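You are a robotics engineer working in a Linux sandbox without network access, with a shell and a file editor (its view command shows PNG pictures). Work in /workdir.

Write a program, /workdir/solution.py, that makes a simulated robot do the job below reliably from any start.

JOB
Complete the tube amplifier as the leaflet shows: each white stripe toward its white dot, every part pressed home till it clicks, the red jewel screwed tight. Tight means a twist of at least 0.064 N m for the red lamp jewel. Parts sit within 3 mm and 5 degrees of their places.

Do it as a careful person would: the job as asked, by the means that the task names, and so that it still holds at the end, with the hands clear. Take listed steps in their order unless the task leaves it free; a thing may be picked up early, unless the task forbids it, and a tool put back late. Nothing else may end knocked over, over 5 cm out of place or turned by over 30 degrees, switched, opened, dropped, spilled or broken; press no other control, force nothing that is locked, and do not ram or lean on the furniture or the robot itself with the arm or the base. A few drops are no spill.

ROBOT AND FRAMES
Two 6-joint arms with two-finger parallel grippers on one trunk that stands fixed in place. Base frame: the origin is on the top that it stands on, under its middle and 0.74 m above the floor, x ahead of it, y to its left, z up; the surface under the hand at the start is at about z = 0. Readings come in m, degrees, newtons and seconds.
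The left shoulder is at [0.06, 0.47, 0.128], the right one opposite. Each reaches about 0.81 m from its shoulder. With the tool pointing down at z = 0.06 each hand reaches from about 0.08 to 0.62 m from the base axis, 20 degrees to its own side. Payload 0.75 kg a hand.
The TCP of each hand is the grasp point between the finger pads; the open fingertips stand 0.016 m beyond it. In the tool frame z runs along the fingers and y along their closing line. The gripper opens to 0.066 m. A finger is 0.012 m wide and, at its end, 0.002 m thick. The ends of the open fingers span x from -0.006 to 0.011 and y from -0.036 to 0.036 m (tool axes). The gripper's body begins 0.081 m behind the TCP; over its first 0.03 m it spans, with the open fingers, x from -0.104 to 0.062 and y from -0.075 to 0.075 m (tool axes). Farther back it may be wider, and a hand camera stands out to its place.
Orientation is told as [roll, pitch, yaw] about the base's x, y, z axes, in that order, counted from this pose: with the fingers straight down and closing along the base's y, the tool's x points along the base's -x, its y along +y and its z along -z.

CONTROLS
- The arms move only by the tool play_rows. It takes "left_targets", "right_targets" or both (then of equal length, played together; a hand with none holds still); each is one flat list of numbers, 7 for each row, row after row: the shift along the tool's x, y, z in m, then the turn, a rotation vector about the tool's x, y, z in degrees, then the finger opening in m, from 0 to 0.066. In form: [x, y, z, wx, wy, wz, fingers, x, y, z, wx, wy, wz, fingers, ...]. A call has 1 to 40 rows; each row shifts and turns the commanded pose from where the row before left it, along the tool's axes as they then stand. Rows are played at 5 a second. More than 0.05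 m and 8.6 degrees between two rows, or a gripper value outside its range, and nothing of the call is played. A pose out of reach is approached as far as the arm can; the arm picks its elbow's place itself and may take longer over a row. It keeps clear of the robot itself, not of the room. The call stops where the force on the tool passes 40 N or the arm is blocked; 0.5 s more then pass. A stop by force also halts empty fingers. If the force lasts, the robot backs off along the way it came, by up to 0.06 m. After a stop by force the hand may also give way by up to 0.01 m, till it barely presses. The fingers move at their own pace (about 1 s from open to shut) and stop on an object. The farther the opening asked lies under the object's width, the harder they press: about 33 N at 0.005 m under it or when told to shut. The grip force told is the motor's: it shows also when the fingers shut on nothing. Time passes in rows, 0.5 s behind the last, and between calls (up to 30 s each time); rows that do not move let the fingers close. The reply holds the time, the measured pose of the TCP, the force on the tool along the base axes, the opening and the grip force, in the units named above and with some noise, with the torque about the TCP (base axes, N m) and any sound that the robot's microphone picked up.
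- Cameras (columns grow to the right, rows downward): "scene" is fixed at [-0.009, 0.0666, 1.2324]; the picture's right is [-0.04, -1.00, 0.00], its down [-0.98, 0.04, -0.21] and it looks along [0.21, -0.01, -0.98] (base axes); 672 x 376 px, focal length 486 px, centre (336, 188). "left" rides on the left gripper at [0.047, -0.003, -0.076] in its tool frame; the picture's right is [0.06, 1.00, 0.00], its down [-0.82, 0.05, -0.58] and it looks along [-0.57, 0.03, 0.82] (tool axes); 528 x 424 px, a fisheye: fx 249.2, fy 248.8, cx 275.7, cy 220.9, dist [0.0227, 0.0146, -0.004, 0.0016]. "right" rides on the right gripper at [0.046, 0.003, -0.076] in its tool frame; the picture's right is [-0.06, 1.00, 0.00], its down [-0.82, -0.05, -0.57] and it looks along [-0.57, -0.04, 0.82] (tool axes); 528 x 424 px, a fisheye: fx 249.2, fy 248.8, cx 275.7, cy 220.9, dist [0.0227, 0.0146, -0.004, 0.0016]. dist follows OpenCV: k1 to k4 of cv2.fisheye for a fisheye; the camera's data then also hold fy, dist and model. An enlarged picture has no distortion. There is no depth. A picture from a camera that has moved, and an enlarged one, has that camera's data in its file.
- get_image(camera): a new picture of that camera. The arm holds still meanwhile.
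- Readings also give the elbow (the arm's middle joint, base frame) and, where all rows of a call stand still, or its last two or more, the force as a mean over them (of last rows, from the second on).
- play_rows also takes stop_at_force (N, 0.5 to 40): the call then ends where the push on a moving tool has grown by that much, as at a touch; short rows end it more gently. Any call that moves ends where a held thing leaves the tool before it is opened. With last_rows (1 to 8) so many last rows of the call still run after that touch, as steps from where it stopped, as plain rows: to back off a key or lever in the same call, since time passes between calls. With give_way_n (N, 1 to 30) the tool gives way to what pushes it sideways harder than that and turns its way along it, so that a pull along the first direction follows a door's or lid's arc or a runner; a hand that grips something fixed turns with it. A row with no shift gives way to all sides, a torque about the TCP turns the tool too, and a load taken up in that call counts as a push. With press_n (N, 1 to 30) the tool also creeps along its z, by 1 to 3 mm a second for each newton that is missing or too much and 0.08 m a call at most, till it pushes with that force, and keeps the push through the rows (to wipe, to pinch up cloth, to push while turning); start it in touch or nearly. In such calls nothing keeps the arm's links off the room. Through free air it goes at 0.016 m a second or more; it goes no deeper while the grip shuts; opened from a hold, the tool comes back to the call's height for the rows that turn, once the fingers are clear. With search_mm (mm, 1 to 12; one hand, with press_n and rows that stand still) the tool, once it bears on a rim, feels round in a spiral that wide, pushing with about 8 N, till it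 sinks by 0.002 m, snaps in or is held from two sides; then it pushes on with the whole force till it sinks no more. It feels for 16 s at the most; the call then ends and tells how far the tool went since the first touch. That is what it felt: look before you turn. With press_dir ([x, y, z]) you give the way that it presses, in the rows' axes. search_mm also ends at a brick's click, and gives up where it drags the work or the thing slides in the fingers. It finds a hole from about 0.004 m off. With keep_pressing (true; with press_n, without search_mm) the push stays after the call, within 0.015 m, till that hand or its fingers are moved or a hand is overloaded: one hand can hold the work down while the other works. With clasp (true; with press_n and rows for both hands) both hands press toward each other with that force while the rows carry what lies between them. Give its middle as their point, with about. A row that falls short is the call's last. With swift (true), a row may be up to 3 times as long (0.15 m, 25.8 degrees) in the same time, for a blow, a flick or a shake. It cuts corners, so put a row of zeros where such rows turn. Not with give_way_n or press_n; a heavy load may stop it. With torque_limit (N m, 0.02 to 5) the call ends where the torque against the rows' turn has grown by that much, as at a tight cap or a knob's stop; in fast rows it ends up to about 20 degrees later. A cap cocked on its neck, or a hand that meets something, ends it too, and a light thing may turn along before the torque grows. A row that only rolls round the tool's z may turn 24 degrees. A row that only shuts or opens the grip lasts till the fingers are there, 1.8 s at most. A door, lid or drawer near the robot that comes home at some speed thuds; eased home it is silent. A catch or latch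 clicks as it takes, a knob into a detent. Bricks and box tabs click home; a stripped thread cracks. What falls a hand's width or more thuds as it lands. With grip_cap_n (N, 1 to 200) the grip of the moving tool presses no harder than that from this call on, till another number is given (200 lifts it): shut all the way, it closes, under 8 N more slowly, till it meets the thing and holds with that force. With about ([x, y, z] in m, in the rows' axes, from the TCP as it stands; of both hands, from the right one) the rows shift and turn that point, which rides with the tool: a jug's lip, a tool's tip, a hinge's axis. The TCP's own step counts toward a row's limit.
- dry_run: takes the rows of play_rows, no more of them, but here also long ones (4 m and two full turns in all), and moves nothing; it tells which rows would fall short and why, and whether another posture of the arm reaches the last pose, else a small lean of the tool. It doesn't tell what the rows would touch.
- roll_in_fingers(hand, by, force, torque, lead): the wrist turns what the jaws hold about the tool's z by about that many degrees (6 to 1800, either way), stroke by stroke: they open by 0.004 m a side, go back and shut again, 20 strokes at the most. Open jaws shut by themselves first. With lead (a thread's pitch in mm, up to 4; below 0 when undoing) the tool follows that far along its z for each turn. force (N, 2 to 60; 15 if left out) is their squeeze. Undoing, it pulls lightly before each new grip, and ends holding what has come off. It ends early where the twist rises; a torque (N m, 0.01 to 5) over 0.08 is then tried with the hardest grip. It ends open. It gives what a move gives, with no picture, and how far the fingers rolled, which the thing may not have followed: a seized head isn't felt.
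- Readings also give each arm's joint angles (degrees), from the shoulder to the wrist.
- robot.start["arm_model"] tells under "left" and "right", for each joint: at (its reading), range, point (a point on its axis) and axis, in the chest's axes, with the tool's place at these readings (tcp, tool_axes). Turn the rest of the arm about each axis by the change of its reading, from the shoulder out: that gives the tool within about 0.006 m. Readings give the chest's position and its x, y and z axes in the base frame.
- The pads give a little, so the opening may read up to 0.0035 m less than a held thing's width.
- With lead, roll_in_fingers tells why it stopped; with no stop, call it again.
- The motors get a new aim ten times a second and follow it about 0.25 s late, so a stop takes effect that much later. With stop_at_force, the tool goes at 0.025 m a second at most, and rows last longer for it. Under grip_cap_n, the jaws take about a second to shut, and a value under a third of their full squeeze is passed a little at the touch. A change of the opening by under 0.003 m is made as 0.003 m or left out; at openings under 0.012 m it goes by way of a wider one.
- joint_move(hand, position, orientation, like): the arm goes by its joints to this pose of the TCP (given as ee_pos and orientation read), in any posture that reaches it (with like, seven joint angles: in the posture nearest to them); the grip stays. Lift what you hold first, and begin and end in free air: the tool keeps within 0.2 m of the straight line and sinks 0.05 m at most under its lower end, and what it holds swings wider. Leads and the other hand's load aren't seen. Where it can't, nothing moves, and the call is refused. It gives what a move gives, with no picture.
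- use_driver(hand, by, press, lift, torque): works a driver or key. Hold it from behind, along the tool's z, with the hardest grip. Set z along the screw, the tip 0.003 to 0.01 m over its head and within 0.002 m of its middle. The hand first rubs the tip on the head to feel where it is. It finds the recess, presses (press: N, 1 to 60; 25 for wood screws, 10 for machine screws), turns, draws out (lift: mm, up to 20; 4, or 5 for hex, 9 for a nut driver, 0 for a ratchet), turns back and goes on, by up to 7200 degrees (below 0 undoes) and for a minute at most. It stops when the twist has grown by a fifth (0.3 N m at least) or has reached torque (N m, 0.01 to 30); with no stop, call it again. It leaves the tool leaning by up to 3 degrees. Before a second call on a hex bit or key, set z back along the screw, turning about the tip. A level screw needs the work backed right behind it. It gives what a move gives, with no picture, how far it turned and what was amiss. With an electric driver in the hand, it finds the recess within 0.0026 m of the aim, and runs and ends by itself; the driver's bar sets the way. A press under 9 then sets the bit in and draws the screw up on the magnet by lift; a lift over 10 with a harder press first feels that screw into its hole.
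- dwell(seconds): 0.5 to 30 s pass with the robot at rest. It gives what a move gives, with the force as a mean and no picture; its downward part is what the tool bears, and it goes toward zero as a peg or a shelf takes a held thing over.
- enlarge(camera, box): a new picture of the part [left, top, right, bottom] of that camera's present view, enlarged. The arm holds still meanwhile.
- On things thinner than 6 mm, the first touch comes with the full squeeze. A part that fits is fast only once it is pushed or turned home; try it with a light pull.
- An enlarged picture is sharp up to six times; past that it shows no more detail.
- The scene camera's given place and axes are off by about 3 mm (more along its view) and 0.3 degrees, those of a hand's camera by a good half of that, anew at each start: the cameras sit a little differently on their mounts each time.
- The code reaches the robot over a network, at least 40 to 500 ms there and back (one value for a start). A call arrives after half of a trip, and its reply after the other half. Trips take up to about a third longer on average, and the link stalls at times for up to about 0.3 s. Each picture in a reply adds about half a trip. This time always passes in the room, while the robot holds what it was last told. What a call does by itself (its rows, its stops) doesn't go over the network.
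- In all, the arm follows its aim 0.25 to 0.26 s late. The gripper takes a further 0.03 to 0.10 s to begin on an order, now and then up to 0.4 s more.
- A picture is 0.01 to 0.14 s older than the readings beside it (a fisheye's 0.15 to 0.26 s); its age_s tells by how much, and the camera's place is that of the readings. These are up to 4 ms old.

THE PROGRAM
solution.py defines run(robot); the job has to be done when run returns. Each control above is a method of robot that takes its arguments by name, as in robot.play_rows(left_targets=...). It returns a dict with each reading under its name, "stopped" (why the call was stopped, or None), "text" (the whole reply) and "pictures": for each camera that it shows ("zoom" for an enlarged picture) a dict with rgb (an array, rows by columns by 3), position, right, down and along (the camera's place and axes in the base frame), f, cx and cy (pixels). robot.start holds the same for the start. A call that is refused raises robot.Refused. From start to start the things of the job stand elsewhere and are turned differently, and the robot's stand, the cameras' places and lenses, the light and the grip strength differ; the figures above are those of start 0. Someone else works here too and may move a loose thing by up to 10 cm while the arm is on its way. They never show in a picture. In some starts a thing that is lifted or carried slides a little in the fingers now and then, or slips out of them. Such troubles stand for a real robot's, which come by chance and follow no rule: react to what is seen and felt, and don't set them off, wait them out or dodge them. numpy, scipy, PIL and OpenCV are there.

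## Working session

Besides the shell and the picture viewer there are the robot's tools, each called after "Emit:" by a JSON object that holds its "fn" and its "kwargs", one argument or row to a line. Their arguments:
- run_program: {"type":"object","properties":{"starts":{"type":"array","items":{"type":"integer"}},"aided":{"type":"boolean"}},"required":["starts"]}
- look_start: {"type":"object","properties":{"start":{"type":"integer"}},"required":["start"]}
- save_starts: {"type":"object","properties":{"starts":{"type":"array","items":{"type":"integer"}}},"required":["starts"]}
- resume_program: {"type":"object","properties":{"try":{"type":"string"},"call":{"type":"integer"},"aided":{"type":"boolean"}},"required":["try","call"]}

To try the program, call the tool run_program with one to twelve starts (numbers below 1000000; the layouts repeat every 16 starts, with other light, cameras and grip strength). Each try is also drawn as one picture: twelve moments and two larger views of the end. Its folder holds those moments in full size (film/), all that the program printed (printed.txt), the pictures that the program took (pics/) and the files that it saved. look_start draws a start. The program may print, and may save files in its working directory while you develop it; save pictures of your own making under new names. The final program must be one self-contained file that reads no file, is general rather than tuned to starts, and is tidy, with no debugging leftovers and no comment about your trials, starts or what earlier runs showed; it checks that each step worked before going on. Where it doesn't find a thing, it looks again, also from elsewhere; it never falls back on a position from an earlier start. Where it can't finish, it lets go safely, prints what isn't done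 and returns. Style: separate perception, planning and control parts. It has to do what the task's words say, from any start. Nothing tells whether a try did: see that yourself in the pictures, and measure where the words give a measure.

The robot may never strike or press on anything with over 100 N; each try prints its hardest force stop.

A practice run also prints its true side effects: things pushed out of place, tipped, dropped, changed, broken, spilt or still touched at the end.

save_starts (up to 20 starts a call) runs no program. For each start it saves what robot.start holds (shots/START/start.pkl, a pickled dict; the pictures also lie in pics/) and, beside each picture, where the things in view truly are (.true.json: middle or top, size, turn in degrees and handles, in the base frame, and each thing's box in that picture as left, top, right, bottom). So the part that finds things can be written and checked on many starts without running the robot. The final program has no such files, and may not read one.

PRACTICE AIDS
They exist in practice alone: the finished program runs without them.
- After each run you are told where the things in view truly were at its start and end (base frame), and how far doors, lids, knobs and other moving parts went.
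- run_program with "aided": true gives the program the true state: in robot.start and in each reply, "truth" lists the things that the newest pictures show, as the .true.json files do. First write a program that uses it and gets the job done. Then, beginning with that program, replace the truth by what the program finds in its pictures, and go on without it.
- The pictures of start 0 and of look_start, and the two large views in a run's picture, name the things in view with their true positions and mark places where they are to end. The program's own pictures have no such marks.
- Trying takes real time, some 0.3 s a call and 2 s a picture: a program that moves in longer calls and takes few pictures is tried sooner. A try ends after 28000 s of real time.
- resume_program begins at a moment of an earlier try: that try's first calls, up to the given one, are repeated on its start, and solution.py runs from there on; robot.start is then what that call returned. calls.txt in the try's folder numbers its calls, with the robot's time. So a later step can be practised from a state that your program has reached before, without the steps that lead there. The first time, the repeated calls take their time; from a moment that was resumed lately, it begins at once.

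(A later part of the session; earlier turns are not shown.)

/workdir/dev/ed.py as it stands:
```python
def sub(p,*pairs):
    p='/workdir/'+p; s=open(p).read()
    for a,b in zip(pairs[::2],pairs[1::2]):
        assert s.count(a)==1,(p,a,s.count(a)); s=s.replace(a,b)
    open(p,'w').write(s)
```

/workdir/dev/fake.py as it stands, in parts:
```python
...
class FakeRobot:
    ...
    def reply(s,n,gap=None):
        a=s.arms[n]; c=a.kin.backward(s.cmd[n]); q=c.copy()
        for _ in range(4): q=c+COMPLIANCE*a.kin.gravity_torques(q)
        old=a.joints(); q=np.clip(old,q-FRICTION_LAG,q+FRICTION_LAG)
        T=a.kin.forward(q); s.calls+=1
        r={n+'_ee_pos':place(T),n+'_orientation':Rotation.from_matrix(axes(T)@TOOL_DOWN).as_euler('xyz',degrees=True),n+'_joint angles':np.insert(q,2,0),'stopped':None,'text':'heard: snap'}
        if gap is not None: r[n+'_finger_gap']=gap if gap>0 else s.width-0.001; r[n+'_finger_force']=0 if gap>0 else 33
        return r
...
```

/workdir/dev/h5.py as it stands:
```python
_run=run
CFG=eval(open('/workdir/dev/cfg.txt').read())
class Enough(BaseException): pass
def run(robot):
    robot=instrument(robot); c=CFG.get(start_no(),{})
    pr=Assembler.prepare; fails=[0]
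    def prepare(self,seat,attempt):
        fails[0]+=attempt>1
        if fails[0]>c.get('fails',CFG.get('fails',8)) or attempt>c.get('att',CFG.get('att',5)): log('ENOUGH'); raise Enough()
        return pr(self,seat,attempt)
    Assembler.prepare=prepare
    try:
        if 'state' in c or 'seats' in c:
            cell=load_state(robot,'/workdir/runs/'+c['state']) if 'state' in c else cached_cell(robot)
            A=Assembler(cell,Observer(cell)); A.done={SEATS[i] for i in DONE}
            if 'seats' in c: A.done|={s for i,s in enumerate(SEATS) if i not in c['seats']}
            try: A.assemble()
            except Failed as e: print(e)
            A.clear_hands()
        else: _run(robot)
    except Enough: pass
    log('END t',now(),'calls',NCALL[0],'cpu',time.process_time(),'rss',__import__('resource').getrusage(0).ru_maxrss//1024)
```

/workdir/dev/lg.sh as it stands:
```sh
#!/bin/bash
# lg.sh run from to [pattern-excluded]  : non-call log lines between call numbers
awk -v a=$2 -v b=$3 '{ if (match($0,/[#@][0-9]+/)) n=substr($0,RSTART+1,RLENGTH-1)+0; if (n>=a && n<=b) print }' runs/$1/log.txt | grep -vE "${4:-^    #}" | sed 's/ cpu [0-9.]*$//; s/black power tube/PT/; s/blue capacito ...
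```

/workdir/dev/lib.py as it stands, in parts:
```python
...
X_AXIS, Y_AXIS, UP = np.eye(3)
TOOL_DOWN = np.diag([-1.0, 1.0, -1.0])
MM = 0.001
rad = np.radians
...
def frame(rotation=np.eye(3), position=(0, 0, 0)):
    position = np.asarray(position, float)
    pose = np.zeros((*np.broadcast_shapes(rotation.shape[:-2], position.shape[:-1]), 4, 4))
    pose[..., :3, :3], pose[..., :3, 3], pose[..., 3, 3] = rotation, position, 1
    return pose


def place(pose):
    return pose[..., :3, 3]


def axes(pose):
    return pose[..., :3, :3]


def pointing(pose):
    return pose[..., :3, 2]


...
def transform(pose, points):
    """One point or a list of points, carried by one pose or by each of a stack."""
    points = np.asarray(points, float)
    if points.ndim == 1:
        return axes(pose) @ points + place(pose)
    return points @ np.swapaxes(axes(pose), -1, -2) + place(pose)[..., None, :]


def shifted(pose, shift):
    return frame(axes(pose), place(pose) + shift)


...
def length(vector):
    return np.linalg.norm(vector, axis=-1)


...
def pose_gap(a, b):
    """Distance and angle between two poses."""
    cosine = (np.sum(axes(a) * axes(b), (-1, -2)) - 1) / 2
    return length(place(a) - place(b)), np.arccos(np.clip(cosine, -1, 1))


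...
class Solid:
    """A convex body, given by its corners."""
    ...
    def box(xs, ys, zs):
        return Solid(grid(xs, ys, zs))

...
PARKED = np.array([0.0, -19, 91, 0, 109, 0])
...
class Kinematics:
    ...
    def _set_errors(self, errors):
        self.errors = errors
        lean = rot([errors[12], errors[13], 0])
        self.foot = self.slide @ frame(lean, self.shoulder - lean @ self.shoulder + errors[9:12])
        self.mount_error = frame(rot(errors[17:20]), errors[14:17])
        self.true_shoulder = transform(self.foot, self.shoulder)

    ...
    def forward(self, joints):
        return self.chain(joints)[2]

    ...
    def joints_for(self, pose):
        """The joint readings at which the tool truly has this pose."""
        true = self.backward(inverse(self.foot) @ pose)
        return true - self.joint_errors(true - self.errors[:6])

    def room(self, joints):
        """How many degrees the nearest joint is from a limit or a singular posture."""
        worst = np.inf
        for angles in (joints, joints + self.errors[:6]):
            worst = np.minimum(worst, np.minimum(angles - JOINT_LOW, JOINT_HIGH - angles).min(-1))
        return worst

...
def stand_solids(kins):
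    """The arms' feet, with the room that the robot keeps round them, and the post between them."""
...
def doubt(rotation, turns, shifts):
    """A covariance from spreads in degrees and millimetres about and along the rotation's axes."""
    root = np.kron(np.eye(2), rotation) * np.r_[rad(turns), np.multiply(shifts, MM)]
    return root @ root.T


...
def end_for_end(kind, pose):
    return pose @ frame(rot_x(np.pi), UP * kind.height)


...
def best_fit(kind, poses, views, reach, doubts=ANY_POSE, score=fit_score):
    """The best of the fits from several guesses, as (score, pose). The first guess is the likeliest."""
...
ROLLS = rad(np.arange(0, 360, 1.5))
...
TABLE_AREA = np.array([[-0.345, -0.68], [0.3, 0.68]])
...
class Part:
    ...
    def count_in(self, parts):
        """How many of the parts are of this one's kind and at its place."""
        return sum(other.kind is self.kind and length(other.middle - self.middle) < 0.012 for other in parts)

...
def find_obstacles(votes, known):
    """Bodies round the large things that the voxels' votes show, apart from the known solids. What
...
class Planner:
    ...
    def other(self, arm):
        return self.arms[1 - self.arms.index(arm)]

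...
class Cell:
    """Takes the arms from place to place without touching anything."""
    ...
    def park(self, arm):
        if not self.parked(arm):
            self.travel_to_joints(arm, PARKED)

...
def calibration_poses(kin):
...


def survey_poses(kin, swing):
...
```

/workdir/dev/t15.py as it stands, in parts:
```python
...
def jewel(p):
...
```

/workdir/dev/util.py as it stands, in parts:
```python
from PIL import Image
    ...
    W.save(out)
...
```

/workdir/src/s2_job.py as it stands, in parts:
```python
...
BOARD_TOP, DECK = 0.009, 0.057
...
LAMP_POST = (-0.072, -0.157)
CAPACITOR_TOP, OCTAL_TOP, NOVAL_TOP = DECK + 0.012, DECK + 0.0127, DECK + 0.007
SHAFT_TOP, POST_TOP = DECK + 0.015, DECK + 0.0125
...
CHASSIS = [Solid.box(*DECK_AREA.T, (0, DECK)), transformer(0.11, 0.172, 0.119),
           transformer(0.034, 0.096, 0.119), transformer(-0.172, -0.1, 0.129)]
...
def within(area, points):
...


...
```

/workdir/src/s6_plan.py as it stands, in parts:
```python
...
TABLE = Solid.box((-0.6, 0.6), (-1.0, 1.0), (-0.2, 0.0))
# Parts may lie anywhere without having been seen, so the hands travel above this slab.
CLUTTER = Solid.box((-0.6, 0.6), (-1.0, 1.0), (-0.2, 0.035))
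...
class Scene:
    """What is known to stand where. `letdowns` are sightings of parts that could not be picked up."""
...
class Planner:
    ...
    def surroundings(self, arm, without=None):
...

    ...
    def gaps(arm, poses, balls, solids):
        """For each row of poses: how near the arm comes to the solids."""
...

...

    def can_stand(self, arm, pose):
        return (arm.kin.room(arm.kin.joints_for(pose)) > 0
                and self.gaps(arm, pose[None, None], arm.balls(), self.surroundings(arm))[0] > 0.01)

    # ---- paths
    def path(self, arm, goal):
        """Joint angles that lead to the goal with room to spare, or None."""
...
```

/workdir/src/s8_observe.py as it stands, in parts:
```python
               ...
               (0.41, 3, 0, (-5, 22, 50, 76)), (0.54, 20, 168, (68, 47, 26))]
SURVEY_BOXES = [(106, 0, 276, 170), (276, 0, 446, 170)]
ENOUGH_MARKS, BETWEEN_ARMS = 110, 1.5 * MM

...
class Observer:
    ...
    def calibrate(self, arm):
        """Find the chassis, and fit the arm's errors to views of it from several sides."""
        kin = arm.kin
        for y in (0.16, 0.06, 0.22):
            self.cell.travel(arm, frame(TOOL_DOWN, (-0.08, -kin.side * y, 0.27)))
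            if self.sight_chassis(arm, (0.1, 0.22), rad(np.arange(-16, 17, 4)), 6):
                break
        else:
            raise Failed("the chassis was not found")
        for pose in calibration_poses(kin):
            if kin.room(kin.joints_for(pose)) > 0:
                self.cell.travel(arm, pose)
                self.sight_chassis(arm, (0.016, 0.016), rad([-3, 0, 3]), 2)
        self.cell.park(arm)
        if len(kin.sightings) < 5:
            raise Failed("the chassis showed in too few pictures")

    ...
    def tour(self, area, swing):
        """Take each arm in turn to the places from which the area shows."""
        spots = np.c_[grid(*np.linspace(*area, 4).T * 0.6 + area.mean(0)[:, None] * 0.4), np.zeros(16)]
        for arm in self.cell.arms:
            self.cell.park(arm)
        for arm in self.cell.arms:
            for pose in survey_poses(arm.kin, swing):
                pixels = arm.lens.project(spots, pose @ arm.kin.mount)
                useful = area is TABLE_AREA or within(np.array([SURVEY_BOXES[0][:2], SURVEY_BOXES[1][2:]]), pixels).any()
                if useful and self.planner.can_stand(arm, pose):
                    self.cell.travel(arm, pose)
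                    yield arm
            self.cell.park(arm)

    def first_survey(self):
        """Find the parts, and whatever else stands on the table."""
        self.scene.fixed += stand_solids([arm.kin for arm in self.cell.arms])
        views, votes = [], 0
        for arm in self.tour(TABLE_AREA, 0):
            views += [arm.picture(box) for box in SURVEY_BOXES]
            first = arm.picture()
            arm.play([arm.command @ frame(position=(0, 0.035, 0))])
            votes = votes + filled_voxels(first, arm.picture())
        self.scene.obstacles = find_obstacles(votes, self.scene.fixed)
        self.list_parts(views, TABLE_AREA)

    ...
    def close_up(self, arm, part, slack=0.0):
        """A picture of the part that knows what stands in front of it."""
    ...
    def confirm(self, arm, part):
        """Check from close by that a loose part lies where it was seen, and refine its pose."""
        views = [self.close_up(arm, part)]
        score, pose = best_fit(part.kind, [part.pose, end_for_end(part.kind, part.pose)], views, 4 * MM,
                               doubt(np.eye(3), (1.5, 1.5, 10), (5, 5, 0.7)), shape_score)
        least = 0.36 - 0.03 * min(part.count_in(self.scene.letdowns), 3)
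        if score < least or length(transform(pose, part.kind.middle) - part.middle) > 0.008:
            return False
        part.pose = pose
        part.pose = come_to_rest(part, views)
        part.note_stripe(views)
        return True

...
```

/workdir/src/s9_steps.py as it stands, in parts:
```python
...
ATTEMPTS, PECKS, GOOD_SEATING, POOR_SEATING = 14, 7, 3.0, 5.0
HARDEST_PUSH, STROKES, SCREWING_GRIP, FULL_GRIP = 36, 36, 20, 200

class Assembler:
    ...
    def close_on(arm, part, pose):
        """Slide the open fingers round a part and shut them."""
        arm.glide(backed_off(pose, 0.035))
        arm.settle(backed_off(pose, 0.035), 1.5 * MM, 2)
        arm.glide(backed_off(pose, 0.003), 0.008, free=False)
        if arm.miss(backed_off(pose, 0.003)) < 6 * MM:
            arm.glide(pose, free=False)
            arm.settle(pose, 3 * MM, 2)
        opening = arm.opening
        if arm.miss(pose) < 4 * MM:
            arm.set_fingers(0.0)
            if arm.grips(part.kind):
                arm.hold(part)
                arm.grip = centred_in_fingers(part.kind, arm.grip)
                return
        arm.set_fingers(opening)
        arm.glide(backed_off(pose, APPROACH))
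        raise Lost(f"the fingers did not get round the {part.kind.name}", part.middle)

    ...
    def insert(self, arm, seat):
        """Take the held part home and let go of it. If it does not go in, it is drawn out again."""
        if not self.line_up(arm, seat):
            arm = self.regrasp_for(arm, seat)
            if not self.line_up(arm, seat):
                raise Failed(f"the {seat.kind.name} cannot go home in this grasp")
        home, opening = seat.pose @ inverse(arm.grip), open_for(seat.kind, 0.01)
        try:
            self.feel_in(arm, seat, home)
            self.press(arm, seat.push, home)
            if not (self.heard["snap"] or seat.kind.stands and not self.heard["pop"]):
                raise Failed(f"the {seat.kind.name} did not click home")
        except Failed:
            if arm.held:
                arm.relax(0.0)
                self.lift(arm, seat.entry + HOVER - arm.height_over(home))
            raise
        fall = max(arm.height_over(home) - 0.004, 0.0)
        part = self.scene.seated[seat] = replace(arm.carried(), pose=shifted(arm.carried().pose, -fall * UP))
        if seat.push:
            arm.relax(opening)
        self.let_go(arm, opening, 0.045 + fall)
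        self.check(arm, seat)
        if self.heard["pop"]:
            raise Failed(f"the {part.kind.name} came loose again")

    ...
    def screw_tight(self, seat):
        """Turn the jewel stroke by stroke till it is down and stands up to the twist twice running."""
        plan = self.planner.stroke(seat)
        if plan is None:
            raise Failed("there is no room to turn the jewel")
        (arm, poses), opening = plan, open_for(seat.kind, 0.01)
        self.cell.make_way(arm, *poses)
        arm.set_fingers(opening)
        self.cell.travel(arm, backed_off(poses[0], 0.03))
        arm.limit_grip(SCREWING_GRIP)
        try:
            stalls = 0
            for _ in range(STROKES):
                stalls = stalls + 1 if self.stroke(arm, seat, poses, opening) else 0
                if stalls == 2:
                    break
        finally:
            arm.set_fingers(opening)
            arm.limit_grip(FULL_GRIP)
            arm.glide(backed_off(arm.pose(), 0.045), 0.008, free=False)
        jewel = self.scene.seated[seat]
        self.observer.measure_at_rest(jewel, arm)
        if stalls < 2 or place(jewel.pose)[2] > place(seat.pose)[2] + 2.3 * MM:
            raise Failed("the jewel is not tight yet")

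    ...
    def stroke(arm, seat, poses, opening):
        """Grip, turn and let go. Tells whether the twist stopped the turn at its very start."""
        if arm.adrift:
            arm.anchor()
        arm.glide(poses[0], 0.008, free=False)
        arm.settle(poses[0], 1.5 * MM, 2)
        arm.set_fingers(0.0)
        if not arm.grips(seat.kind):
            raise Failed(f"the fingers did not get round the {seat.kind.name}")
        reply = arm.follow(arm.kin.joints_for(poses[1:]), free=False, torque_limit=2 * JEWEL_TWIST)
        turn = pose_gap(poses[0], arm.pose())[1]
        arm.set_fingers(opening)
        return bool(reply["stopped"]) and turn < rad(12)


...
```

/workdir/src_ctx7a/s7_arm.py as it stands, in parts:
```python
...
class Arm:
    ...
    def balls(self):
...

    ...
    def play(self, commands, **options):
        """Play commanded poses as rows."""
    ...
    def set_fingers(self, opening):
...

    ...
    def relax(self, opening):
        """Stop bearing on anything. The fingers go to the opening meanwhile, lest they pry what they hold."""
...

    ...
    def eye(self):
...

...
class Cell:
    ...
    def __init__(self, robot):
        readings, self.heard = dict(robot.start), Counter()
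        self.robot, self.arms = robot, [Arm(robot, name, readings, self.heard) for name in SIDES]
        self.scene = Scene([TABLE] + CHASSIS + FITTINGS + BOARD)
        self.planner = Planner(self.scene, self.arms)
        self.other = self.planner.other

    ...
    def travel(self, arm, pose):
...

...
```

```bash
cd /workdir; python3 - <<'EOF'
import sys,re; sys.path.insert(0,'dev')
from ed import sub
sub('src/s8_observe.py','''        """Check from close by that a loose part lies where it was seen, and refine its pose."""
        views = [self.close_up(arm, part)]
        score, pose = best_fit(part.kind, [part.pose, end_for_end(part.kind, part.pose)], views, 4 * MM,
                               doubt(np.eye(3), (1.5, 1.5, 10), (5, 5, 0.7)), shape_score)
        least = 0.36 - 0.03 * min(part.count_in(self.scene.letdowns), 3)
        if score < least or length(transform(pose, part.kind.middle) - part.middle) > 0.008:
            return False
        part.pose = pose
''','''        """Check from close by that a loose part lies where it was seen, or has only rolled a little, and
        refine its pose."""
        views, sideways = [self.close_up(arm, part)], np.cross(pointing(part.pose), UP)
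        guesses = [shifted(end, roll * MM * sideways) for roll in (0, -6, 6, -12, 12)
                   for end in (part.pose, end_for_end(part.kind, part.pose))]
        spread = doubt(np.eye(3), (1.5, 1.5, 10), (5, 5, 0.7))
        score, pose = best_fit(part.kind, guesses, views, 4 * MM, spread, shape_score)
        moved = max(length(transform(pose, part.kind.middle) - part.middle) - 2 * MM, 0)
        if score < 0.36 + 16 * moved - 0.03 * min(part.count_in(self.scene.letdowns), 3):
            return False
        if moved > 2 * MM:
            part.stripe_seen, part.unseen = False, np.ones(len(ROLLS))
        part.pose = pose
''',
'''                useful = area is TABLE_AREA or within(np.array([SURVEY_BOXES[0][:2], SURVEY_BOXES[1][2:]]), pixels).any()
                if useful and self.planner.can_stand(arm, pose):
                    self.cell.travel(arm, pose)
                    yield arm
''','''                useful = area is TABLE_AREA or within(SURVEY_WINDOW, pixels).any()
                if useful and self.planner.can_stand(arm, pose, pose @ STEREO_STEP):
                    with suppress(Failed):
                        self.cell.travel(arm, pose)
                        yield arm
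''',
'''SURVEY_BOXES = [(106, 0, 276, 170), (276, 0, 446, 170)]
''','''SURVEY_WINDOW, SURVEY_BOXES = np.array([[106, 0], [446, 170]]), [(106, 0, 276, 170), (276, 0, 446, 170)]
STEREO_STEP = frame(position=(0, 0.035, 0))
''','arm.play([arm.command @ frame(position=(0, 0.035, 0))])','arm.play([arm.command @ STEREO_STEP])',
'''            if kin.room(kin.joints_for(pose)) > 0:
''','''            if self.planner.can_stand(arm, pose):
''')
sub('src/s6_plan.py','''    def can_stand(self, arm, pose):
        return (arm.kin.room(arm.kin.joints_for(pose)) > 0
                and self.gaps(arm, pose[None, None], arm.balls(), self.surroundings(arm))[0] > 0.01)
''','''    def can_stand(self, arm, *poses):
        poses = np.stack(poses)
        return (arm.kin.room(arm.kin.joints_for(poses)).min() > 0
                and self.gaps(arm, poses[None], arm.balls(), self.surroundings(arm))[0] > 0.01)
''','''# Parts may lie anywhere''','''# Furniture may stand beside the table and behind it.
BEYOND_TABLE = [Solid.box(xs, ys, (0.0, 1.0)) for xs, ys in
                (((-0.2, 0.6), (0.705, 1.0)), ((-0.2, 0.6), (-1.0, -0.705)), ((0.4, 0.6), (-1.0, 1.0)))]
# Parts may lie anywhere''')
sub('src/s7_arm.py','Scene([TABLE] + CHASSIS','Scene([TABLE] + BEYOND_TABLE + CHASSIS')
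sub('src/s9_steps.py','''        if seat.push:
            arm.relax(opening)
''','''        if seat.push:
            arm.relax(0.0 if seat.kind.short else opening)
''','stands up to the twist twice running."""','stands up to the twist several times running."""',
'if stalls == 2:','if stalls == STALLS:','if stalls < 2 or place(jewel.pose)[2] > place(seat.pose)[2] + 2.3 * MM:','if stalls < STALLS or place(jewel.pose)[2] > place(seat.pose)[2] + 1.5 * MM:',
'HARDEST_PUSH, STROKES, SCREWING_GRIP, FULL_GRIP = 36, 36, 20, 200','HARDEST_PUSH, STROKES, STALLS, SCREWING_GRIP, FULL_GRIP = 36, 36, 4, 20, 200',
'Tells whether the twist stopped the turn at its very start.','Tells whether the twist stopped the turn.',
'''        turn = pose_gap(poses[0], arm.pose())[1]
        arm.set_fingers(opening)
        return bool(reply["stopped"]) and turn < rad(12)''','''        arm.set_fingers(opening)
        return "torque" in (reply["stopped"] or "")''')
sub('src/s2_job.py','CAPACITOR_TOP, OCTAL_TOP, NOVAL_TOP = DECK + 0.012, DECK + 0.0127, DECK + 0.007','OCTAL_TOP, NOVAL_TOP = DECK + 0.0127, DECK + 0.007')
EOF
grep -rn "stopped" dev/*.py | head -5; grep -rhn "stopped\b" runs/0[01]*/printed.txt 2>/dev/null | head -3 | cut -c1-300; grep -h "was stopped" runs/*/printed.txt | sort | uniq -c | cut -c1-250 | head; grep -rh "torque" runs/01[0-9]*/printed.txt | head -3 | cut -c1-400
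```

```text
dev/base.py:53:        s.cmd[h]=A.copy() if not r['stopped'] else pose(r,h)
dev/devtools.py:24:    print(tag,'t',r['t'],'p',a.pose()[:3,3]*1000,'F',a.value('force'),'Tq',a.value('ft_torque'),'gap',a.value('finger_gap'),a.value('finger_force'),r['stopped'],extra)
dev/e3.py:5:    print(tag,'t',r['t'],'p',a.pose()[:3,3]*1000,'F',a.value('force'),'Tq',a.value('ft_torque'),'gap',a.value('finger_gap'),a.value('finger_force'),r['stopped'],extra)
dev/e3.py:26:        if L.reading['stopped']: break
dev/fake.py:14:        r={n+'_ee_pos':place(T),n+'_orientation':Rotation.from_matrix(axes(T)@TOOL_DOWN).as_euler('xyz',degrees=True),n+'_joint angles':np.insert(q,2,0),'stopped':None,'text':'heard: snap'}
1:{'stopped': None, 't': 0.0, 'left_ee_pos': [0.3436, 0.3394, 0.2541], 'left_orientation': [0.4, 0.9, 0.0], 'left_force': [-0.4, 0.0, 0.8], 'left_ft_torque': [0.01, -0.02, 0.01], 'left_finger_gap': 0.066, 'left_finger_force': 0.0, 'left_joint angles': [24.7, -8.1, 0.0, 94.3, 0.0, 94.9, 24.7], 'left_
1:{'stopped': None, 't': 0.0, 'left_ee_pos': [0.3436, 0.3394, 0.2541], 'left_orientation': [0.4, 0.9, 0.0], 'left_force': [-0.4, 0.0, 0.8], 'left_ft_torque': [0.01, -0.02, 0.01], 'left_finger_gap': 0.066, 'left_finger_force': 0.0, 'left_joint angles': [24.7, -8.1, 0.0, 94.3, 0.0, 94.9, 24.7], 'left_
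14:dict_keys(['stopped', 'text', '3.95 times; it has an f, cx and cy of its own', 'pictures'])
      1     raise Failed(f"the {self.name} arm was stopped: {reply['stopped']}")
      1 <run_path>.Failed: the left arm was stopped: stopped in row 5 (left hand): the force on the tool passed its limit at 40 N (the readings are from after the stop); the commanded pose is now the measured one
['t: 61.7', 'fingers rolled: 21.0', 'strokes: 2', 'stopped: the twist at the wrist rose to the torque asked for']
```

```bash
cd /workdir; for r in 112 118 119 120 122 124; do dev/lg.sh 024_start$r 0 9 XXXX 110 | head -9; echo; done; python3 - <<'EOF'
import pickle,glob
for s in range(16):
    d=pickle.load(open(f'/workdir/shots/{s}/start.pkl','rb')); print(s,d['left_ee_pos'],d['right_ee_pos'])
EOF
```

```text
CALIBRATE@0 t0 
    #1 t0.9 l join p[-25.7 233.4 254.0] F[-1.3, 1.2, -1.9] T[0.02, -0.03, 0.01] gap 66.0/0 
    #2 t2.3 l play3 p[-80.7 160.1 269.1] F[-2.9, 3.1, -2.4] T[-0.05, -0.04, -0.07] gap 66.0/0 
    #3 t3.7 l dwel p[-80.6 159.8 269.4] F[-2.0, 3.1, -2.3] T[-0.05, 0.01, -0.04] gap 66.0/0 
    #5 t7.4 l play4 p[-96.4 82.0 200.4] F[2.5, -2.9, 1.7] T[0.02, 0.04, -0.04] gap 66.0/0 
    #6 t8.7 l dwel p[-96.4 82.1 199.2] F[1.7, -2.5, 0.8] T[0.05, 0.08, -0.02] gap 66.0/0 
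    #8 t11.4 l play7 p[-54.8 135.7 185.1] F[3.0, -2.5, 2.7] T[0.03, 0.06, 0.02] gap 66.0/0 
    #9 t12.7 l dwel p[-54.9 135.7 185.1] F[1.5, -2.7, 1.0] T[0.03, 0.03, 0.01] gap 66.0/0 

CALIBRATE@0 t0 
    #1 t0.9 l join p[-77.0 64.2 285.0] F[-1.8, 3.2, -1.8] T[0.03, -0.02, 0.03] gap 66.1/0 
    #2 t2.2 l play3 p[-80.0 158.9 272.2] F[2.5, -3.1, 3.1] T[-0.01, 0.04, 0.04] gap 66.1/0 
    #3 t3.4 l dwel p[-80.2 159.6 271.0] F[3.1, -4.6, 1.6] T[0.02, 0.06, 0.03] gap 66.1/0 
    #5 t6.7 l play3 p[-94.8 83.0 197.0] F[0.6, -1.4, 1.7] T[0.02, 0.05, -0.03] gap 66.1/0 
    #6 t7.9 l dwel p[-93.9 82.4 195.6] F[0.7, 0.0, 0.7] T[0.04, 0.06, -0.05] gap 66.1/0 
    #8 t10.6 l play7 p[-54.9 133.7 184.0] F[3.1, -4.6, 1.1] T[0.02, 0.0, 0.0] gap 66.1/0 
    #9 t11.8 l dwel p[-55.0 134.2 183.9] F[2.1, -3.4, -0.3] T[0.0, -0.06, 0.02] gap 66.1/0 

CALIBRATE@0 t0 
    #1 t0.9 l join p[-7.9 211.2 253.1] F[-0.1, 0.0, -0.8] T[-0.07, 0.01, -0.02] gap 65.9/0 
    #2 t2.4 l play3 p[-79.9 159.7 269.7] F[2.7, -3.3, 2.1] T[-0.02, -0.06, -0.05] gap 65.9/0 
    #3 t3.7 l dwel p[-80.2 159.9 269.6] F[3.2, -2.8, 2.2] T[-0.03, -0.04, -0.05] gap 65.9/0 
    #5 t7.3 l play3 p[-93.4 81.2 199.0] F[2.1, -3.5, 1.8] T[0.02, 0.04, -0.05] gap 65.9/0 
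    #6 t8.6 l dwel p[-93.2 82.4 198.1] F[2.3, -3.4, 1.9] T[0.07, 0.03, 0.0] gap 65.9/0 
    #8 t11.4 l play7 p[-56.9 133.5 185.2] F[2.1, -3.2, 1.1] T[0.05, 0.03, 0.06] gap 65.9/0 
    #9 t12.8 l dwel p[-57.1 133.4 185.1] F[2.8, -1.4, 1.1] T[0.05, 0.01, 0.03] gap 65.9/0 

CALIBRATE@0 t0 
    #1 t0.9 l join p[46.1 438.6 244.9] F[0.9, -0.1, 0.4] T[-0.01, -0.07, -0.01] gap 66.1/0 
    #2 t3.5 l play8 p[-82.2 159.7 267.1] F[-3.0, 3.4, -2.9] T[-0.02, -0.06, -0.02] gap 66.1/0 
    #3 t4.8 l dwel p[-82.2 159.6 267.5] F[-2.3, 3.7, -3.1] T[-0.04, -0.01, -0.06] gap 66.1/0 
    #5 t8.8 l play5 p[-93.8 83.4 199.6] F[-1.6, 6.1, -1.7] T[0.06, 0.08, -0.04] gap 66.1/0 
    #6 t10.2 l dwel p[-93.2 82.5 199.8] F[-1.2, 6.6, -2.8] T[0.06, 0.04, -0.05] gap 66.1/0 
    #8 t12.9 l play7 p[-55.0 132.2 185.6] F[3.1, -5.6, 1.7] T[0.1, -0.02, 0.06] gap 66.1/0 
    #9 t14.2 l dwel p[-55.5 132.4 185.7] F[3.4, -5.5, 0.5] T[0.06, 0.05, 0.05] gap 66.1/0 

CALIBRATE@0 t0 
    #1 t0.8 l join p[-16.3 84.3 252.4] F[0.8, -1.6, 1.7] T[0.0, 0.07, -0.03] gap 66.1/0 head pan, tilt: [6.4, 
    #2 t2.1 l play3 p[-79.9 160.1 270.6] F[2.8, -2.7, 3.0] T[0.07, 0.0, -0.09] gap 66.1/0 head pan, tilt: [6.4
    #3 t3.3 l dwel p[-80.5 160.5 270.0] F[2.4, -3.7, 2.2] T[0.07, 0.01, -0.06] gap 66.1/0 head pan, tilt: [6.4
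    #5 t6.6 l play4 p[-96.2 81.3 198.8] F[-1.5, 4.6, -1.5] T[0.05, 0.03, -0.03] gap 66.1/0 head pan, tilt: [6.
    #6 t7.8 l dwel p[-95.0 80.4 198.9] F[-1.7, 3.9, -0.1] T[0.03, 0.05, 0.0] gap 66.1/0 head pan, tilt: [6.4, 
    #8 t10.2 l play7 p[-52.9 133.7 183.8] F[1.6, -4.8, 1.3] T[0.05, 0.01, 0.02] gap 66.1/0 head pan, tilt: [6.
    #9 t11.4 l dwel p[-53.3 133.6 183.9] F[1.9, -4.8, 1.3] T[0.04, -0.03, 0.05] gap 66.1/0 head pan, tilt: [6.

CALIBRATE@0 t0 
    #1 t0.9 l join p[-83.3 81.6 285.9] F[-2.0, 2.0, -2.0] T[-0.05, -0.02, 0.02] gap 66.1/0 
    #2 t2.1 l play2 p[-79.0 158.4 273.8] F[2.4, -2.8, 1.4] T[-0.01, -0.02, 0.05] gap 66.1/0 
    #3 t3.4 l dwel p[-80.0 159.4 272.4] F[2.1, -2.9, 2.1] T[0.01, 0.03, 0.06] gap 66.1/0 
    #5 t6.7 l play3 p[-97.8 81.1 196.4] F[0.4, -1.5, 1.8] T[0.03, 0.06, -0.04] gap 66.1/0 
    #6 t8.0 l dwel p[-96.8 80.4 195.4] F[0.5, -0.8, 1.3] T[0.06, 0.01, -0.01] gap 66.1/0 
    #8 t10.7 l play7 p[-53.6 134.6 183.8] F[2.8, -4.4, 0.6] T[0.04, 0.02, 0.04] gap 66.1/0 
    #9 t12.0 l dwel p[-54.0 134.8 183.4] F[1.2, -3.4, 0.6] T[0.02, 0.0, 0.0] gap 66.1/0 

0 [0.2854, 0.2104, 0.311] [0.2807, -0.0631, 0.2779]
1 [0.2774, 0.2206, 0.3018] [0.2861, -0.0307, 0.2509]
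2 [0.3384, 0.1007, 0.2513] [0.3043, -0.1801, 0.2835]
3 [0.344, 0.0774, 0.2515] [0.3107, -0.2802, 0.2888]
4 [0.3436, 0.3394, 0.2541] [0.3002, -0.4698, 0.324]
5 [0.2786, 0.0754, 0.2766] [0.3089, -0.1708, 0.2527]
6 [0.3357, 0.1103, 0.2513] [0.3307, -0.1187, 0.2519]
7 [0.3249, 0.2647, 0.2831] [0.3482, -0.0543, 0.2509]
8 [0.347, 0.0664, 0.2504] [0.285, -0.2108, 0.307]
9 [0.3305, 0.126, 0.2524] [0.3382, -0.1009, 0.2513]
10 [0.3492, 0.0522, 0.2533] [0.308, -0.1735, 0.253]
11 [0.2921, 0.2005, 0.2901] [0.3965, -0.4716, 0.285]
12 [0.2568, 0.1334, 0.3007] [0.3272, -0.1333, 0.2523]
13 [0.2881, 0.3042, 0.3136] [0.2855, -0.0307, 0.2516]
14 [0.2766, 0.0829, 0.2886] [0.3184, -0.1511, 0.2524]
15 [0.4018, 0.4414, 0.2747] [0.3004, -0.47, 0.3241]
```

```bash
cd /workdir; ls runs/024_start122 | head -20; ls runs/024_start122/film; grep -m1 "head pan" runs/024_start122/log.txt | cut -c1-400; grep -lc "head pan" runs/*/log.txt; python3 - <<'EOF'
import pickle,glob
for s in range(16):
    d=pickle.load(open(f'/workdir/shots/{s}/start.pkl','rb')); print(s,[k for k in d if 'head' in k],d['pictures']['scene']['position'],d['chest position'],d['arm_model']['left']['point'][1],d['arm_model']['right']['point'][1])
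EOF
grep -n " r " runs/024_start118/log.txt | head -3 | cut -c1-150
```

```text
calls.txt
film
film.png
log.txt
ov
pics
printed.txt
solution.py
st
00_0s.png
01_54s.png
02_134s.png
03_210s.png
04_424s.png
05_646s.png
06_890s.png
07_1118s.png
08_1530s.png
09_1888s.png
10_2458s.png
11_2742s.png
    #1 t0.8 l join p[-16.3 84.3 252.4] F[0.8, -1.6, 1.7] T[0.0, 0.07, -0.03] gap 66.1/0 head pan, tilt: [6.4, 53.9]
runs/024_start122/log.txt
0 [] [-0.009   0.0666  1.2324] [-0.0, 0.0001, 0.1283] [0.06, 0.47, 0.0] [0.06, -0.47, 0.0]
1 [] [-0.0762  0.1212  1.1763] [-0.0, -0.0, 0.1281] [0.06, 0.47, 0.0] [0.06, -0.47, 0.0]
2 [] [-0.7189  1.0081  1.2463] [0.0001, 0.0001, 0.1278] [0.06, 0.47, 0.0] [0.06, -0.47, 0.0]
3 [] [-0.0023 -0.1217  1.2123] [0.0001, 0.0001, 0.128] [0.06, 0.47, 0.0] [0.06, -0.47, 0.0]
4 [] [ 0.0544 -0.0719  1.1533] [0.0, 0.0001, 0.1281] [0.06, 0.47, 0.0] [0.06, -0.47, 0.0]
5 [] [ 0.0598 -0.3637  1.1327] [-0.0, -0.0001, 0.128] [0.06, 0.47, 0.0] [0.06, -0.47, 0.0]
6 [] [-0.2992 -0.7097  0.7494] [0.0, 0.0, 0.1281] [0.06, 0.47, 0.0] [0.06, -0.47, 0.0]
7 [] [-0.2458 -0.6039  0.757 ] [0.0001, 0.0002, 0.1279] [0.06, 0.47, 0.0] [0.06, -0.47, 0.0]
8 [] [-0.0092 -0.3318  1.1217] [-0.0001, -0.0, 0.1279] [0.06, 0.47, 0.0] [0.06, -0.47, 0.0]
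9 [] [-0.0497  0.1677  1.1716] [0.0001, 0.0, 0.128] [0.06, 0.47, 0.0] [0.06, -0.47, 0.0]
10 [] [-0.0981 -0.048   1.2208] [-0.0001, -0.0001, 0.128] [0.06, 0.47, 0.0] [0.06, -0.47, 0.0]
11 [] [-0.0529 -0.0184  1.2198] [0.0, -0.0, 0.1279] [0.06, 0.47, 0.0] [0.06, -0.47, 0.0]
12 [] [ 0.0144 -0.054   1.1932] [0.0001, 0.0, 0.128] [0.06, 0.47, 0.0] [0.06, -0.47, 0.0]
13 [] [-0.1316  0.098   1.1804] [-0.0001, 0.0, 0.128] [0.06, 0.47, 0.0] [0.06, -0.47, 0.0]
14 [] [ 0.0283 -0.9662  0.4375] [-0.0, 0.0002, 0.1278] [0.06, 0.47, 0.0] [0.06, -0.47, 0.0]
15 [] [-0.0344 -0.2196  1.1561] [0.0, -0.0002, 0.1279] [0.06, 0.47, 0.0] [0.06, -0.47, 0.0]
23:    #30 t49.9 r join p[-43.4 -204.5 253.2] F[0.2, -0.3, -0.3] T[0.02, -0.02, 0.0] gap 66.1/0 
24:    #31 t51.0 r play2 p[-81.1 -160.8 269.5] F[-2.7, -4.7, -2.5] T[0.07, 0.0, 0.1] gap 66.1/0 
25:    #32 t52.2 r dwel p[-80.7 -160.4 269.9] F[-2.1, -4.3, -3.4] T[0.05, 0.0, 0.05] gap 66.1/0 
```

View /workdir/runs/024_start122/film.png

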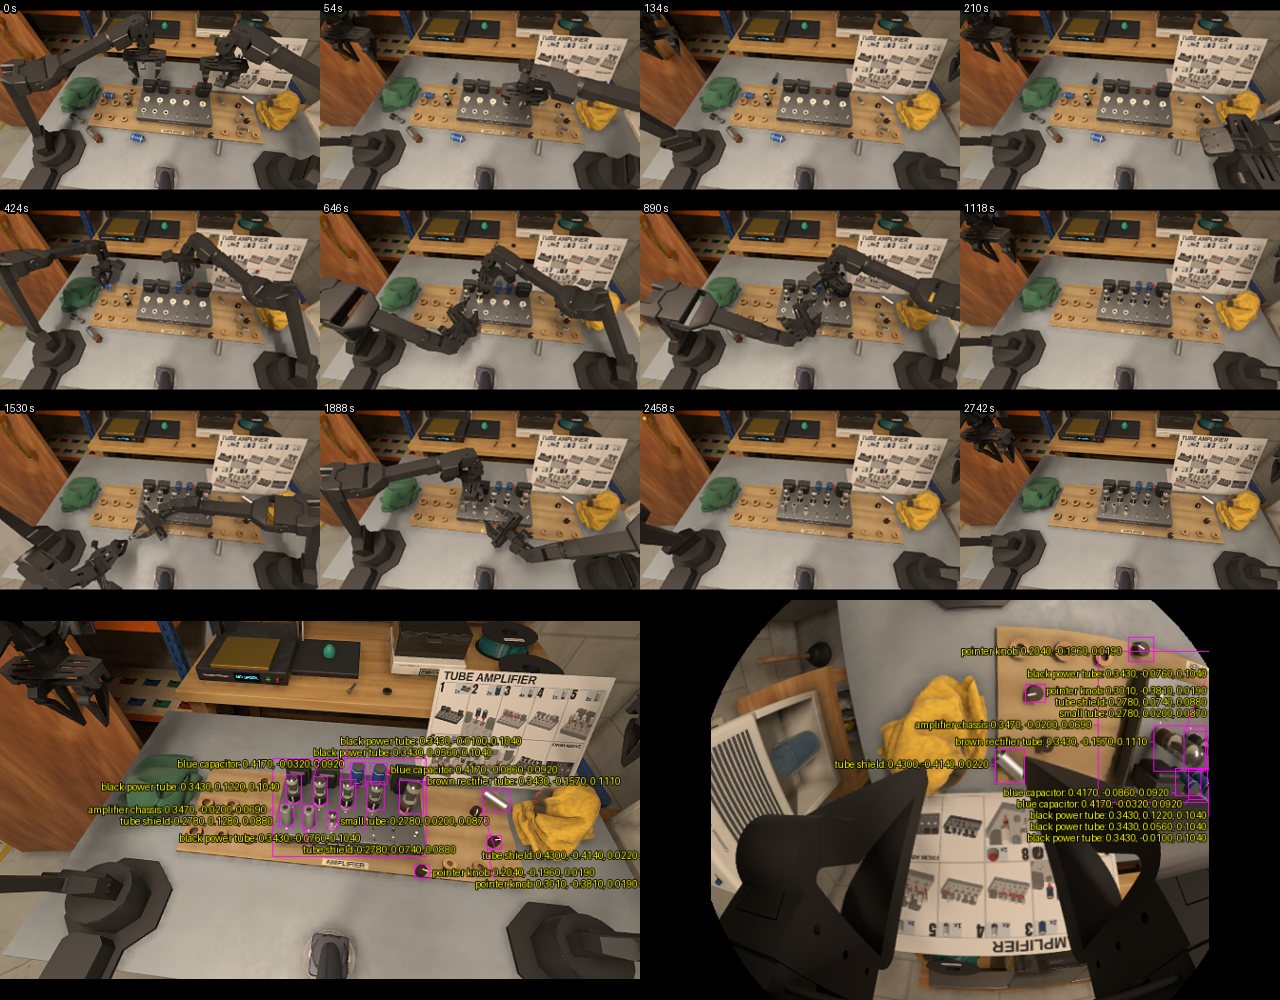

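```bash
cd /workdir; python3 - <<'EOF'
import sys,re; sys.path.insert(0,'dev')
from ed import sub
sub('src/s8_observe.py','''        kin = arm.kin
        for y in (0.16''','''        kin = arm.kin
        self.cell.park(self.cell.other(arm))
        for y in (0.16''')
EOF
python3 dev/build.py dev/h5.py; python3 dev/lint.py | grep -v "unused local" ; cd dev; cat fake.py | head -70; cat t23.py
```

```text
unused globals ['_', 'run', 'wrap']
unknown attrs []
stored never read []
long lines [(1486, 121), (1571, 123), (1603, 123), (1622, 126), (1630, 130), (1717, 122), (1821, 122)] total 2644
from data import *
import lib
KK={k.name:k for k in KIT}
class FakeRobot:
    class Refused(Exception): pass
    def __init__(s,start): s.start=pickle.load(open(f'/workdir/shots/{start}/start.pkl','rb')); s.t=0; s.calls=0; s.state=dict(s.start)
    def bind(s,cell):
        s.arms={a.name:a for a in cell.arms}; s.cmd={a.name:a.command for a in cell.arms}
    def reply(s,n,gap=None):
        a=s.arms[n]; c=a.kin.backward(s.cmd[n]); q=c.copy()
        for _ in range(4): q=c+COMPLIANCE*a.kin.gravity_torques(q)
        old=a.joints(); q=np.clip(old,q-FRICTION_LAG,q+FRICTION_LAG)
        T=a.kin.forward(q); s.calls+=1
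        r={n+'_ee_pos':place(T),n+'_orientation':Rotation.from_matrix(axes(T)@TOOL_DOWN).as_euler('xyz',degrees=True),n+'_joint angles':np.insert(q,2,0),'stopped':None,'text':'heard: snap'}
        if gap is not None: r[n+'_finger_gap']=gap if gap>0 else s.width-0.001; r[n+'_finger_force']=0 if gap>0 else 33
        return r
    def play_rows(s,**k):
        n='left' if 'left_targets' in k else 'right'; R=np.reshape(k[n+'_targets'],(-1,7)); assert len(R)<=40
        for r in R:
            assert length(r[:3])<=0.05 and length(r[3:6])<=8.6,r
            s.cmd[n]=s.cmd[n]@frame(rot(rad(r[3:6])),r[:3])
        s.t+=0.2*len(R)+0.8
        return s.reply(n,R[-1,6])
    def joint_move(s,hand,position,orientation,like):
        s.cmd[hand]=frame(Rotation.from_euler('xyz',orientation,degrees=True).as_matrix()@TOOL_DOWN,position); return s.reply(hand)
class FakeObserver(Observer):
    rng=np.random.default_rng(1)
    def confirm(s,arm,part):
        if part.kind is KNOB and pointing(part.pose)[2]>0.5: s.stripe(part,arm)
        return True
    def stripe(s,part,arm):
        if part.kind.stripe is None or part.roll_known: return
        if s.rng.random()<0.5 or part.kind is KNOB: part.roll_to(part.pose@frame(rot_z(s.rng.uniform(0,6.28)))); part.roll_known=True
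    def measure_held(s,arm,helper=None,clarity=0):
        part=arm.carried(); s.stripe(part,arm); arm.hold(part)
    def measure_at_rest(s,part,arms): return 1
def fake_cell(start):
    robot=FakeRobot(start); cell=Cell(robot); robot.bind(cell)
    cal=pickle.load(open(f'/workdir/dev/kin/{start}.pkl','rb'))
    for a in cell.arms:
        e,sg,m=cal[a.name]; a.kin.mount=m; a.kin._set_errors(e)
    cell.scene.fixed+=stand_solids([a.kin for a in cell.arms])
    cell.scene.obstacles=find_obstacles(np.load(f'/workdir/data/votes{start}.npy'),cell.scene.fixed)
    parts=[Part(KK[n],p,sc) for n,p,sc in pickle.load(open(f'/workdir/data/found{start}.pkl','rb'))]
    known=cell.scene.solids(tight=True)
    cell.scene.loose=best_parts([p for p in parts if not p.runs_into(known)],KIT,0.33)
    for p in cell.scene.loose:
        p.pose=come_to_rest(p,[])
        if p.kind is KNOB and pointing(p.pose)[2]>0.5: FakeObserver(cell).stripe(p,None)
    for a in cell.arms: cell.park(a)
    return robot,cell
def why(cell,arm,q):
    out=[]
    names={id(TABLE):'table'}; names.update({id(s):'chassis' for s in CHASSIS}); names.update({id(s):'fit' for s in FITTINGS+BOARD})
    S=[(names.get(id(s),'fixed%s'%np.round(s.high,2)),s) for s in cell.scene.fixed+cell.scene.obstacles]+[(p.kind.name,s) for p in cell.scene.loose+cell.scene.seated for s in p.solids()]+[('other%d'%i,s) for i,s in enumerate(cell.other(arm).solids())]
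    for n,s in S:
        g=gap_to_solids(transform(arm.kin.true_pose(q[None]),arm.balls()[:,:3]),arm.balls()[:,3],[s])[0]; g2=arm_gaps(arm.kin,q[None],arm.balls(),[s])[0]
        if g2<0.02 and g2<arm_gaps(arm.kin,q[None],arm.balls(),[])[0]: out.append('%s %.0f/%.0f'%(n,g*1e3,g2*1e3))
    return 'q%s p%s self %.0f %s'%(q.round(),place(arm.kin.true_pose(q)).round(3),1e3*arm_gaps(arm.kin,q[None],arm.balls(),[])[0],out)
_path=Planner.path
def path(self,arm,goal):
    r=_path(self,arm,goal)
    if r is None and os.environ.get('V'):
        cell=type('C',(),dict(scene=self.scene,other=staticmethod(self.other)))
        print('NOPATH',arm.name,'from',why(cell,arm,arm.joints()),'\n   to',why(cell,arm,goal))
    return r
Planner.path=path
if __name__=='__main__':
  for start in map(int,sys.argv[1:]):
    robot,cell=fake_cell(start); A=Assembler(cell,FakeObserver(cell)); log=[]
from fake import *
for s in map(int,sys.argv[1:]):
    robot,cell=fake_cell(s); Z,_=survey(s); cell.scene.loose=[]; Observer(cell).list_parts(Z,TABLE_AREA); T,C=truth(s)
    pickle.dump(([(o.corners,o.planes) for o in cell.scene.obstacles],[dict(p.__dict__,kind=p.kind.name) for p in cell.scene.loose]),open(f'/workdir/data/scene{s}.pkl','wb'))
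    line=''
    for k in KIT:
        line+=' | '+k.name.split()[-1][:3]
        for p in [p for p in cell.scene.loose if p.kind is k]:
            d=min([length(p.middle-c) for n,c,_,_ in T if KN[n] is k] or [9])
            line+=' '+('%.1f'%(d*1e3) if d<.03 else '?')+'s'*bool(p.roll_known)+('^' if pointing(p.pose)[2]>.8 else 'v' if pointing(p.pose)[2]<-.8 else '')
        for n,c,_,_ in T:
            if KN[n] is k and min([length(p.middle-c) for p in cell.scene.loose if p.kind is k] or [9])>0.01: line+=' MISS'
    print(s,len(cell.scene.loose),line,flush=True)
```

```bash
cd /workdir; awk 'length>120{print FILENAME":"FNR": "$0}' src/*.py; cd dev; cat > t42.py <<'EOF'
from data import *
class R:
    class Refused(Exception): pass
for s in range(16):
    robot=R(); robot.start=pickle.load(open(f'/workdir/shots/{s}/start.pkl','rb')); cell=Cell(robot)
    ok0=[cell.planner.path(a,PARKED) is not None for a in cell.arms]
    cal=pickle.load(open(f'/workdir/dev/kin/{s}.pkl','rb'))
    for a in cell.arms:
        e,sg,m=cal[a.name]; a.kin.mount=m; a.kin._set_errors(e)
        T=a.kin.forward(PARKED); a.readings.update({a.name+'_ee_pos':place(T),a.name+'_orientation':Rotation.from_matrix(axes(T)@TOOL_DOWN).as_euler('xyz',degrees=True),a.name+'_joint angles':np.insert(PARKED,2,0)})
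    c=[''.join('%d'%cell.planner.can_stand(a,p) for p in calibration_poses(a.kin)) for a in cell.arms]
    cell.scene.fixed+=stand_solids([a.kin for a in cell.arms])
    sv=[''.join('%d'%cell.planner.can_stand(a,p,p@STEREO_STEP) for p in survey_poses(a.kin,0)) for a in cell.arms]
    ob=find_obstacles(np.load(f'/workdir/data/votes{s}.npy'),cell.scene.fixed)
    print(s,ok0,cell.arms[0].kin.true_shoulder[1].round(2),c,sv,[(o.low[:2].round(2).tolist(),o.high.round(2).tolist()) for o in ob])
EOF
python3 t42.py
```

```text
src/s6_plan.py:168:         scattered = start + (goal - start) * self.rng.uniform(-0.1, 1.1, (150, 1)) + self.rng.normal(0, spread, (150, 6))
src/s6_plan.py:253:                 handed_on = min(others, own + REGRASP_COST) + REGRASP_COST + 1 + ((np.abs(tilt) - rad(140)) / rad(70)) ** 2
src/s6_plan.py:285:             costs = strain(arm.kin, poses[:, None]) + crowding(self.gaps(arm, poses[:, None], balls, solids), 0.001, 0.008)
src/s6_plan.py:304:         stages = np.stack([poses, shifted(poses, 0.02 * UP), backed_off(poses, APPROACH / 2), backed_off(poses, APPROACH)], 1)
src/s6_plan.py:312:                 self.gaps(arm, stages[batch][:, [0, 2, 3]], hand_balls(opening), solids), -0.002 if tight else 0.0005, 0.005) / 2)
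src/s6_plan.py:399:         gaps.append(gap_to_link(along, np.r_[[FOREARM_RADIUS] * 7, 0.06, 0.09, 0.06, 0.03], elbow, wrist, FOREARM_RADIUS))
src/s7_arm.py:74:         return arm_solids(self.kin, self.joints(), self.gap()) + (self.carried().solids() if loaded and self.held else [])
0 [True, True] 0.34 ['11111111', '11111011'] ['111101111111111', '011001100111000'] [([0.16, -0.6], [0.36, -0.15, 0.33]), ([-0.08, 0.44], [0.12, 0.62, 0.12]), ([-0.04, -0.62], [0.14, -0.46, 0.12])]
1 [True, True] 0.34 ['11111111', '11111011'] ['111101111111111', '011001100111111'] [([0.16, -0.59], [0.36, -0.14, 0.33]), ([-0.08, 0.44], [0.11, 0.62, 0.12]), ([-0.06, -0.62], [0.14, -0.46, 0.14])]
2 [True, True] 0.44 ['11111111', '11111111'] ['011101101111111', '011101101111111'] [([0.16, -0.59], [0.37, -0.13, 0.33]), ([-0.12, 0.45], [0.08, 0.62, 0.12]), ([-0.04, -0.62], [0.15, -0.46, 0.14])]
3 [True, True] 0.54 ['11111111', '11111111'] ['011101100111111', '111101111111111'] [([0.15, -0.6], [0.35, -0.14, 0.33]), ([-0.08, 0.45], [0.11, 0.62, 0.12]), ([-0.04, -0.6], [0.12, -0.46, 0.12])]
4 [True, True] 0.34 ['11111111', '11111011'] ['111101111111111', '011001100111111'] [([0.17, -0.63], [0.37, -0.17, 0.33]), ([-0.09, 0.44], [0.11, 0.62, 0.12]), ([-0.04, -0.62], [0.14, -0.46, 0.14])]
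5 [True, True] 0.44 ['11111111', '11111111'] ['011111101111111', '011101101111111'] [([0.17, -0.61], [0.37, -0.13, 0.33]), ([-0.1, 0.44], [0.11, 0.62, 0.12]), ([-0.04, -0.62], [0.12, -0.46, 0.14])]
6 [True, True] 0.44 ['11111111', '11111111'] ['011101101111111', '011101101111111'] [([0.15, -0.64], [0.35, -0.18, 0.33]), ([-0.1, 0.45], [0.1, 0.62, 0.12]), ([-0.04, -0.6], [0.14, -0.46, 0.14])]
7 [True, True] 0.34 ['11111111', '11111011'] ['111101111111111', '011101100111111'] [([0.14, -0.6], [0.35, -0.14, 0.33]), ([-0.08, 0.44], [0.12, 0.62, 0.12]), ([-0.04, -0.62], [0.14, -0.46, 0.14])]
8 [True, True] 0.54 ['11111111', '11111111'] ['011101100111111', '111101111111111'] [([0.15, -0.61], [0.38, -0.15, 0.33]), ([-0.08, -0.6], [0.12, -0.46, 0.14]), ([-0.08, 0.44], [0.12, 0.62, 0.12])]
9 [True, True] 0.44 ['11111111', '11111111'] ['011111101111111', '011101101111111'] [([0.16, -0.61], [0.37, -0.15, 0.33]), ([-0.1, 0.44], [0.12, 0.62, 0.12]), ([-0.04, -0.62], [0.15, -0.46, 0.14])]
10 [True, True] 0.49 ['11111111', '11111111'] ['011101101111111', '011101111111111'] [([0.14, -0.63], [0.35, -0.18, 0.33]), ([-0.08, 0.45], [0.1, 0.62, 0.12]), ([-0.04, -0.62], [0.12, -0.46, 0.14])]
11 [True, True] 0.44 ['11111111', '11111111'] ['011101101111111', '011101101111111'] [([0.15, -0.63], [0.36, -0.18, 0.33]), ([0.19, -0.53], [0.31, -0.46, 0.33]), ([-0.09, 0.45], [0.08, 0.62, 0.12]), ([-0.05, -0.62], [0.12, -0.46, 0.14])]
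12 [True, True] 0.44 ['11111111', '11111111'] ['011101101111111', '011101101111111'] [([0.15, -0.61], [0.35, -0.16, 0.33]), ([-0.09, 0.45], [0.09, 0.62, 0.12]), ([-0.04, -0.62], [0.14, -0.46, 0.14])]
13 [True, True] 0.39 ['11111111', '11111111'] ['011101111111111', '011101101111111'] [([0.15, -0.61], [0.35, -0.15, 0.33]), ([-0.08, 0.44], [0.12, 0.62, 0.12]), ([-0.04, -0.62], [0.14, -0.46, 0.14])]
14 [True, True] 0.44 ['11111111', '11111111'] ['011101101111111', '011101101111111'] [([0.15, -0.6], [0.37, -0.14, 0.33]), ([-0.08, 0.45], [0.1, 0.62, 0.12]), ([-0.04, -0.6], [0.15, -0.46, 0.14])]
15 [True, True] 0.34 ['11111111', '11111011'] ['111101111111111', '011001100111111'] [([0.15, -0.56], [0.37, -0.1, 0.33]), ([-0.08, 0.44], [0.11, 0.62, 0.12]), ([-0.04, -0.62], [0.14, -0.46, 0.14])]
```

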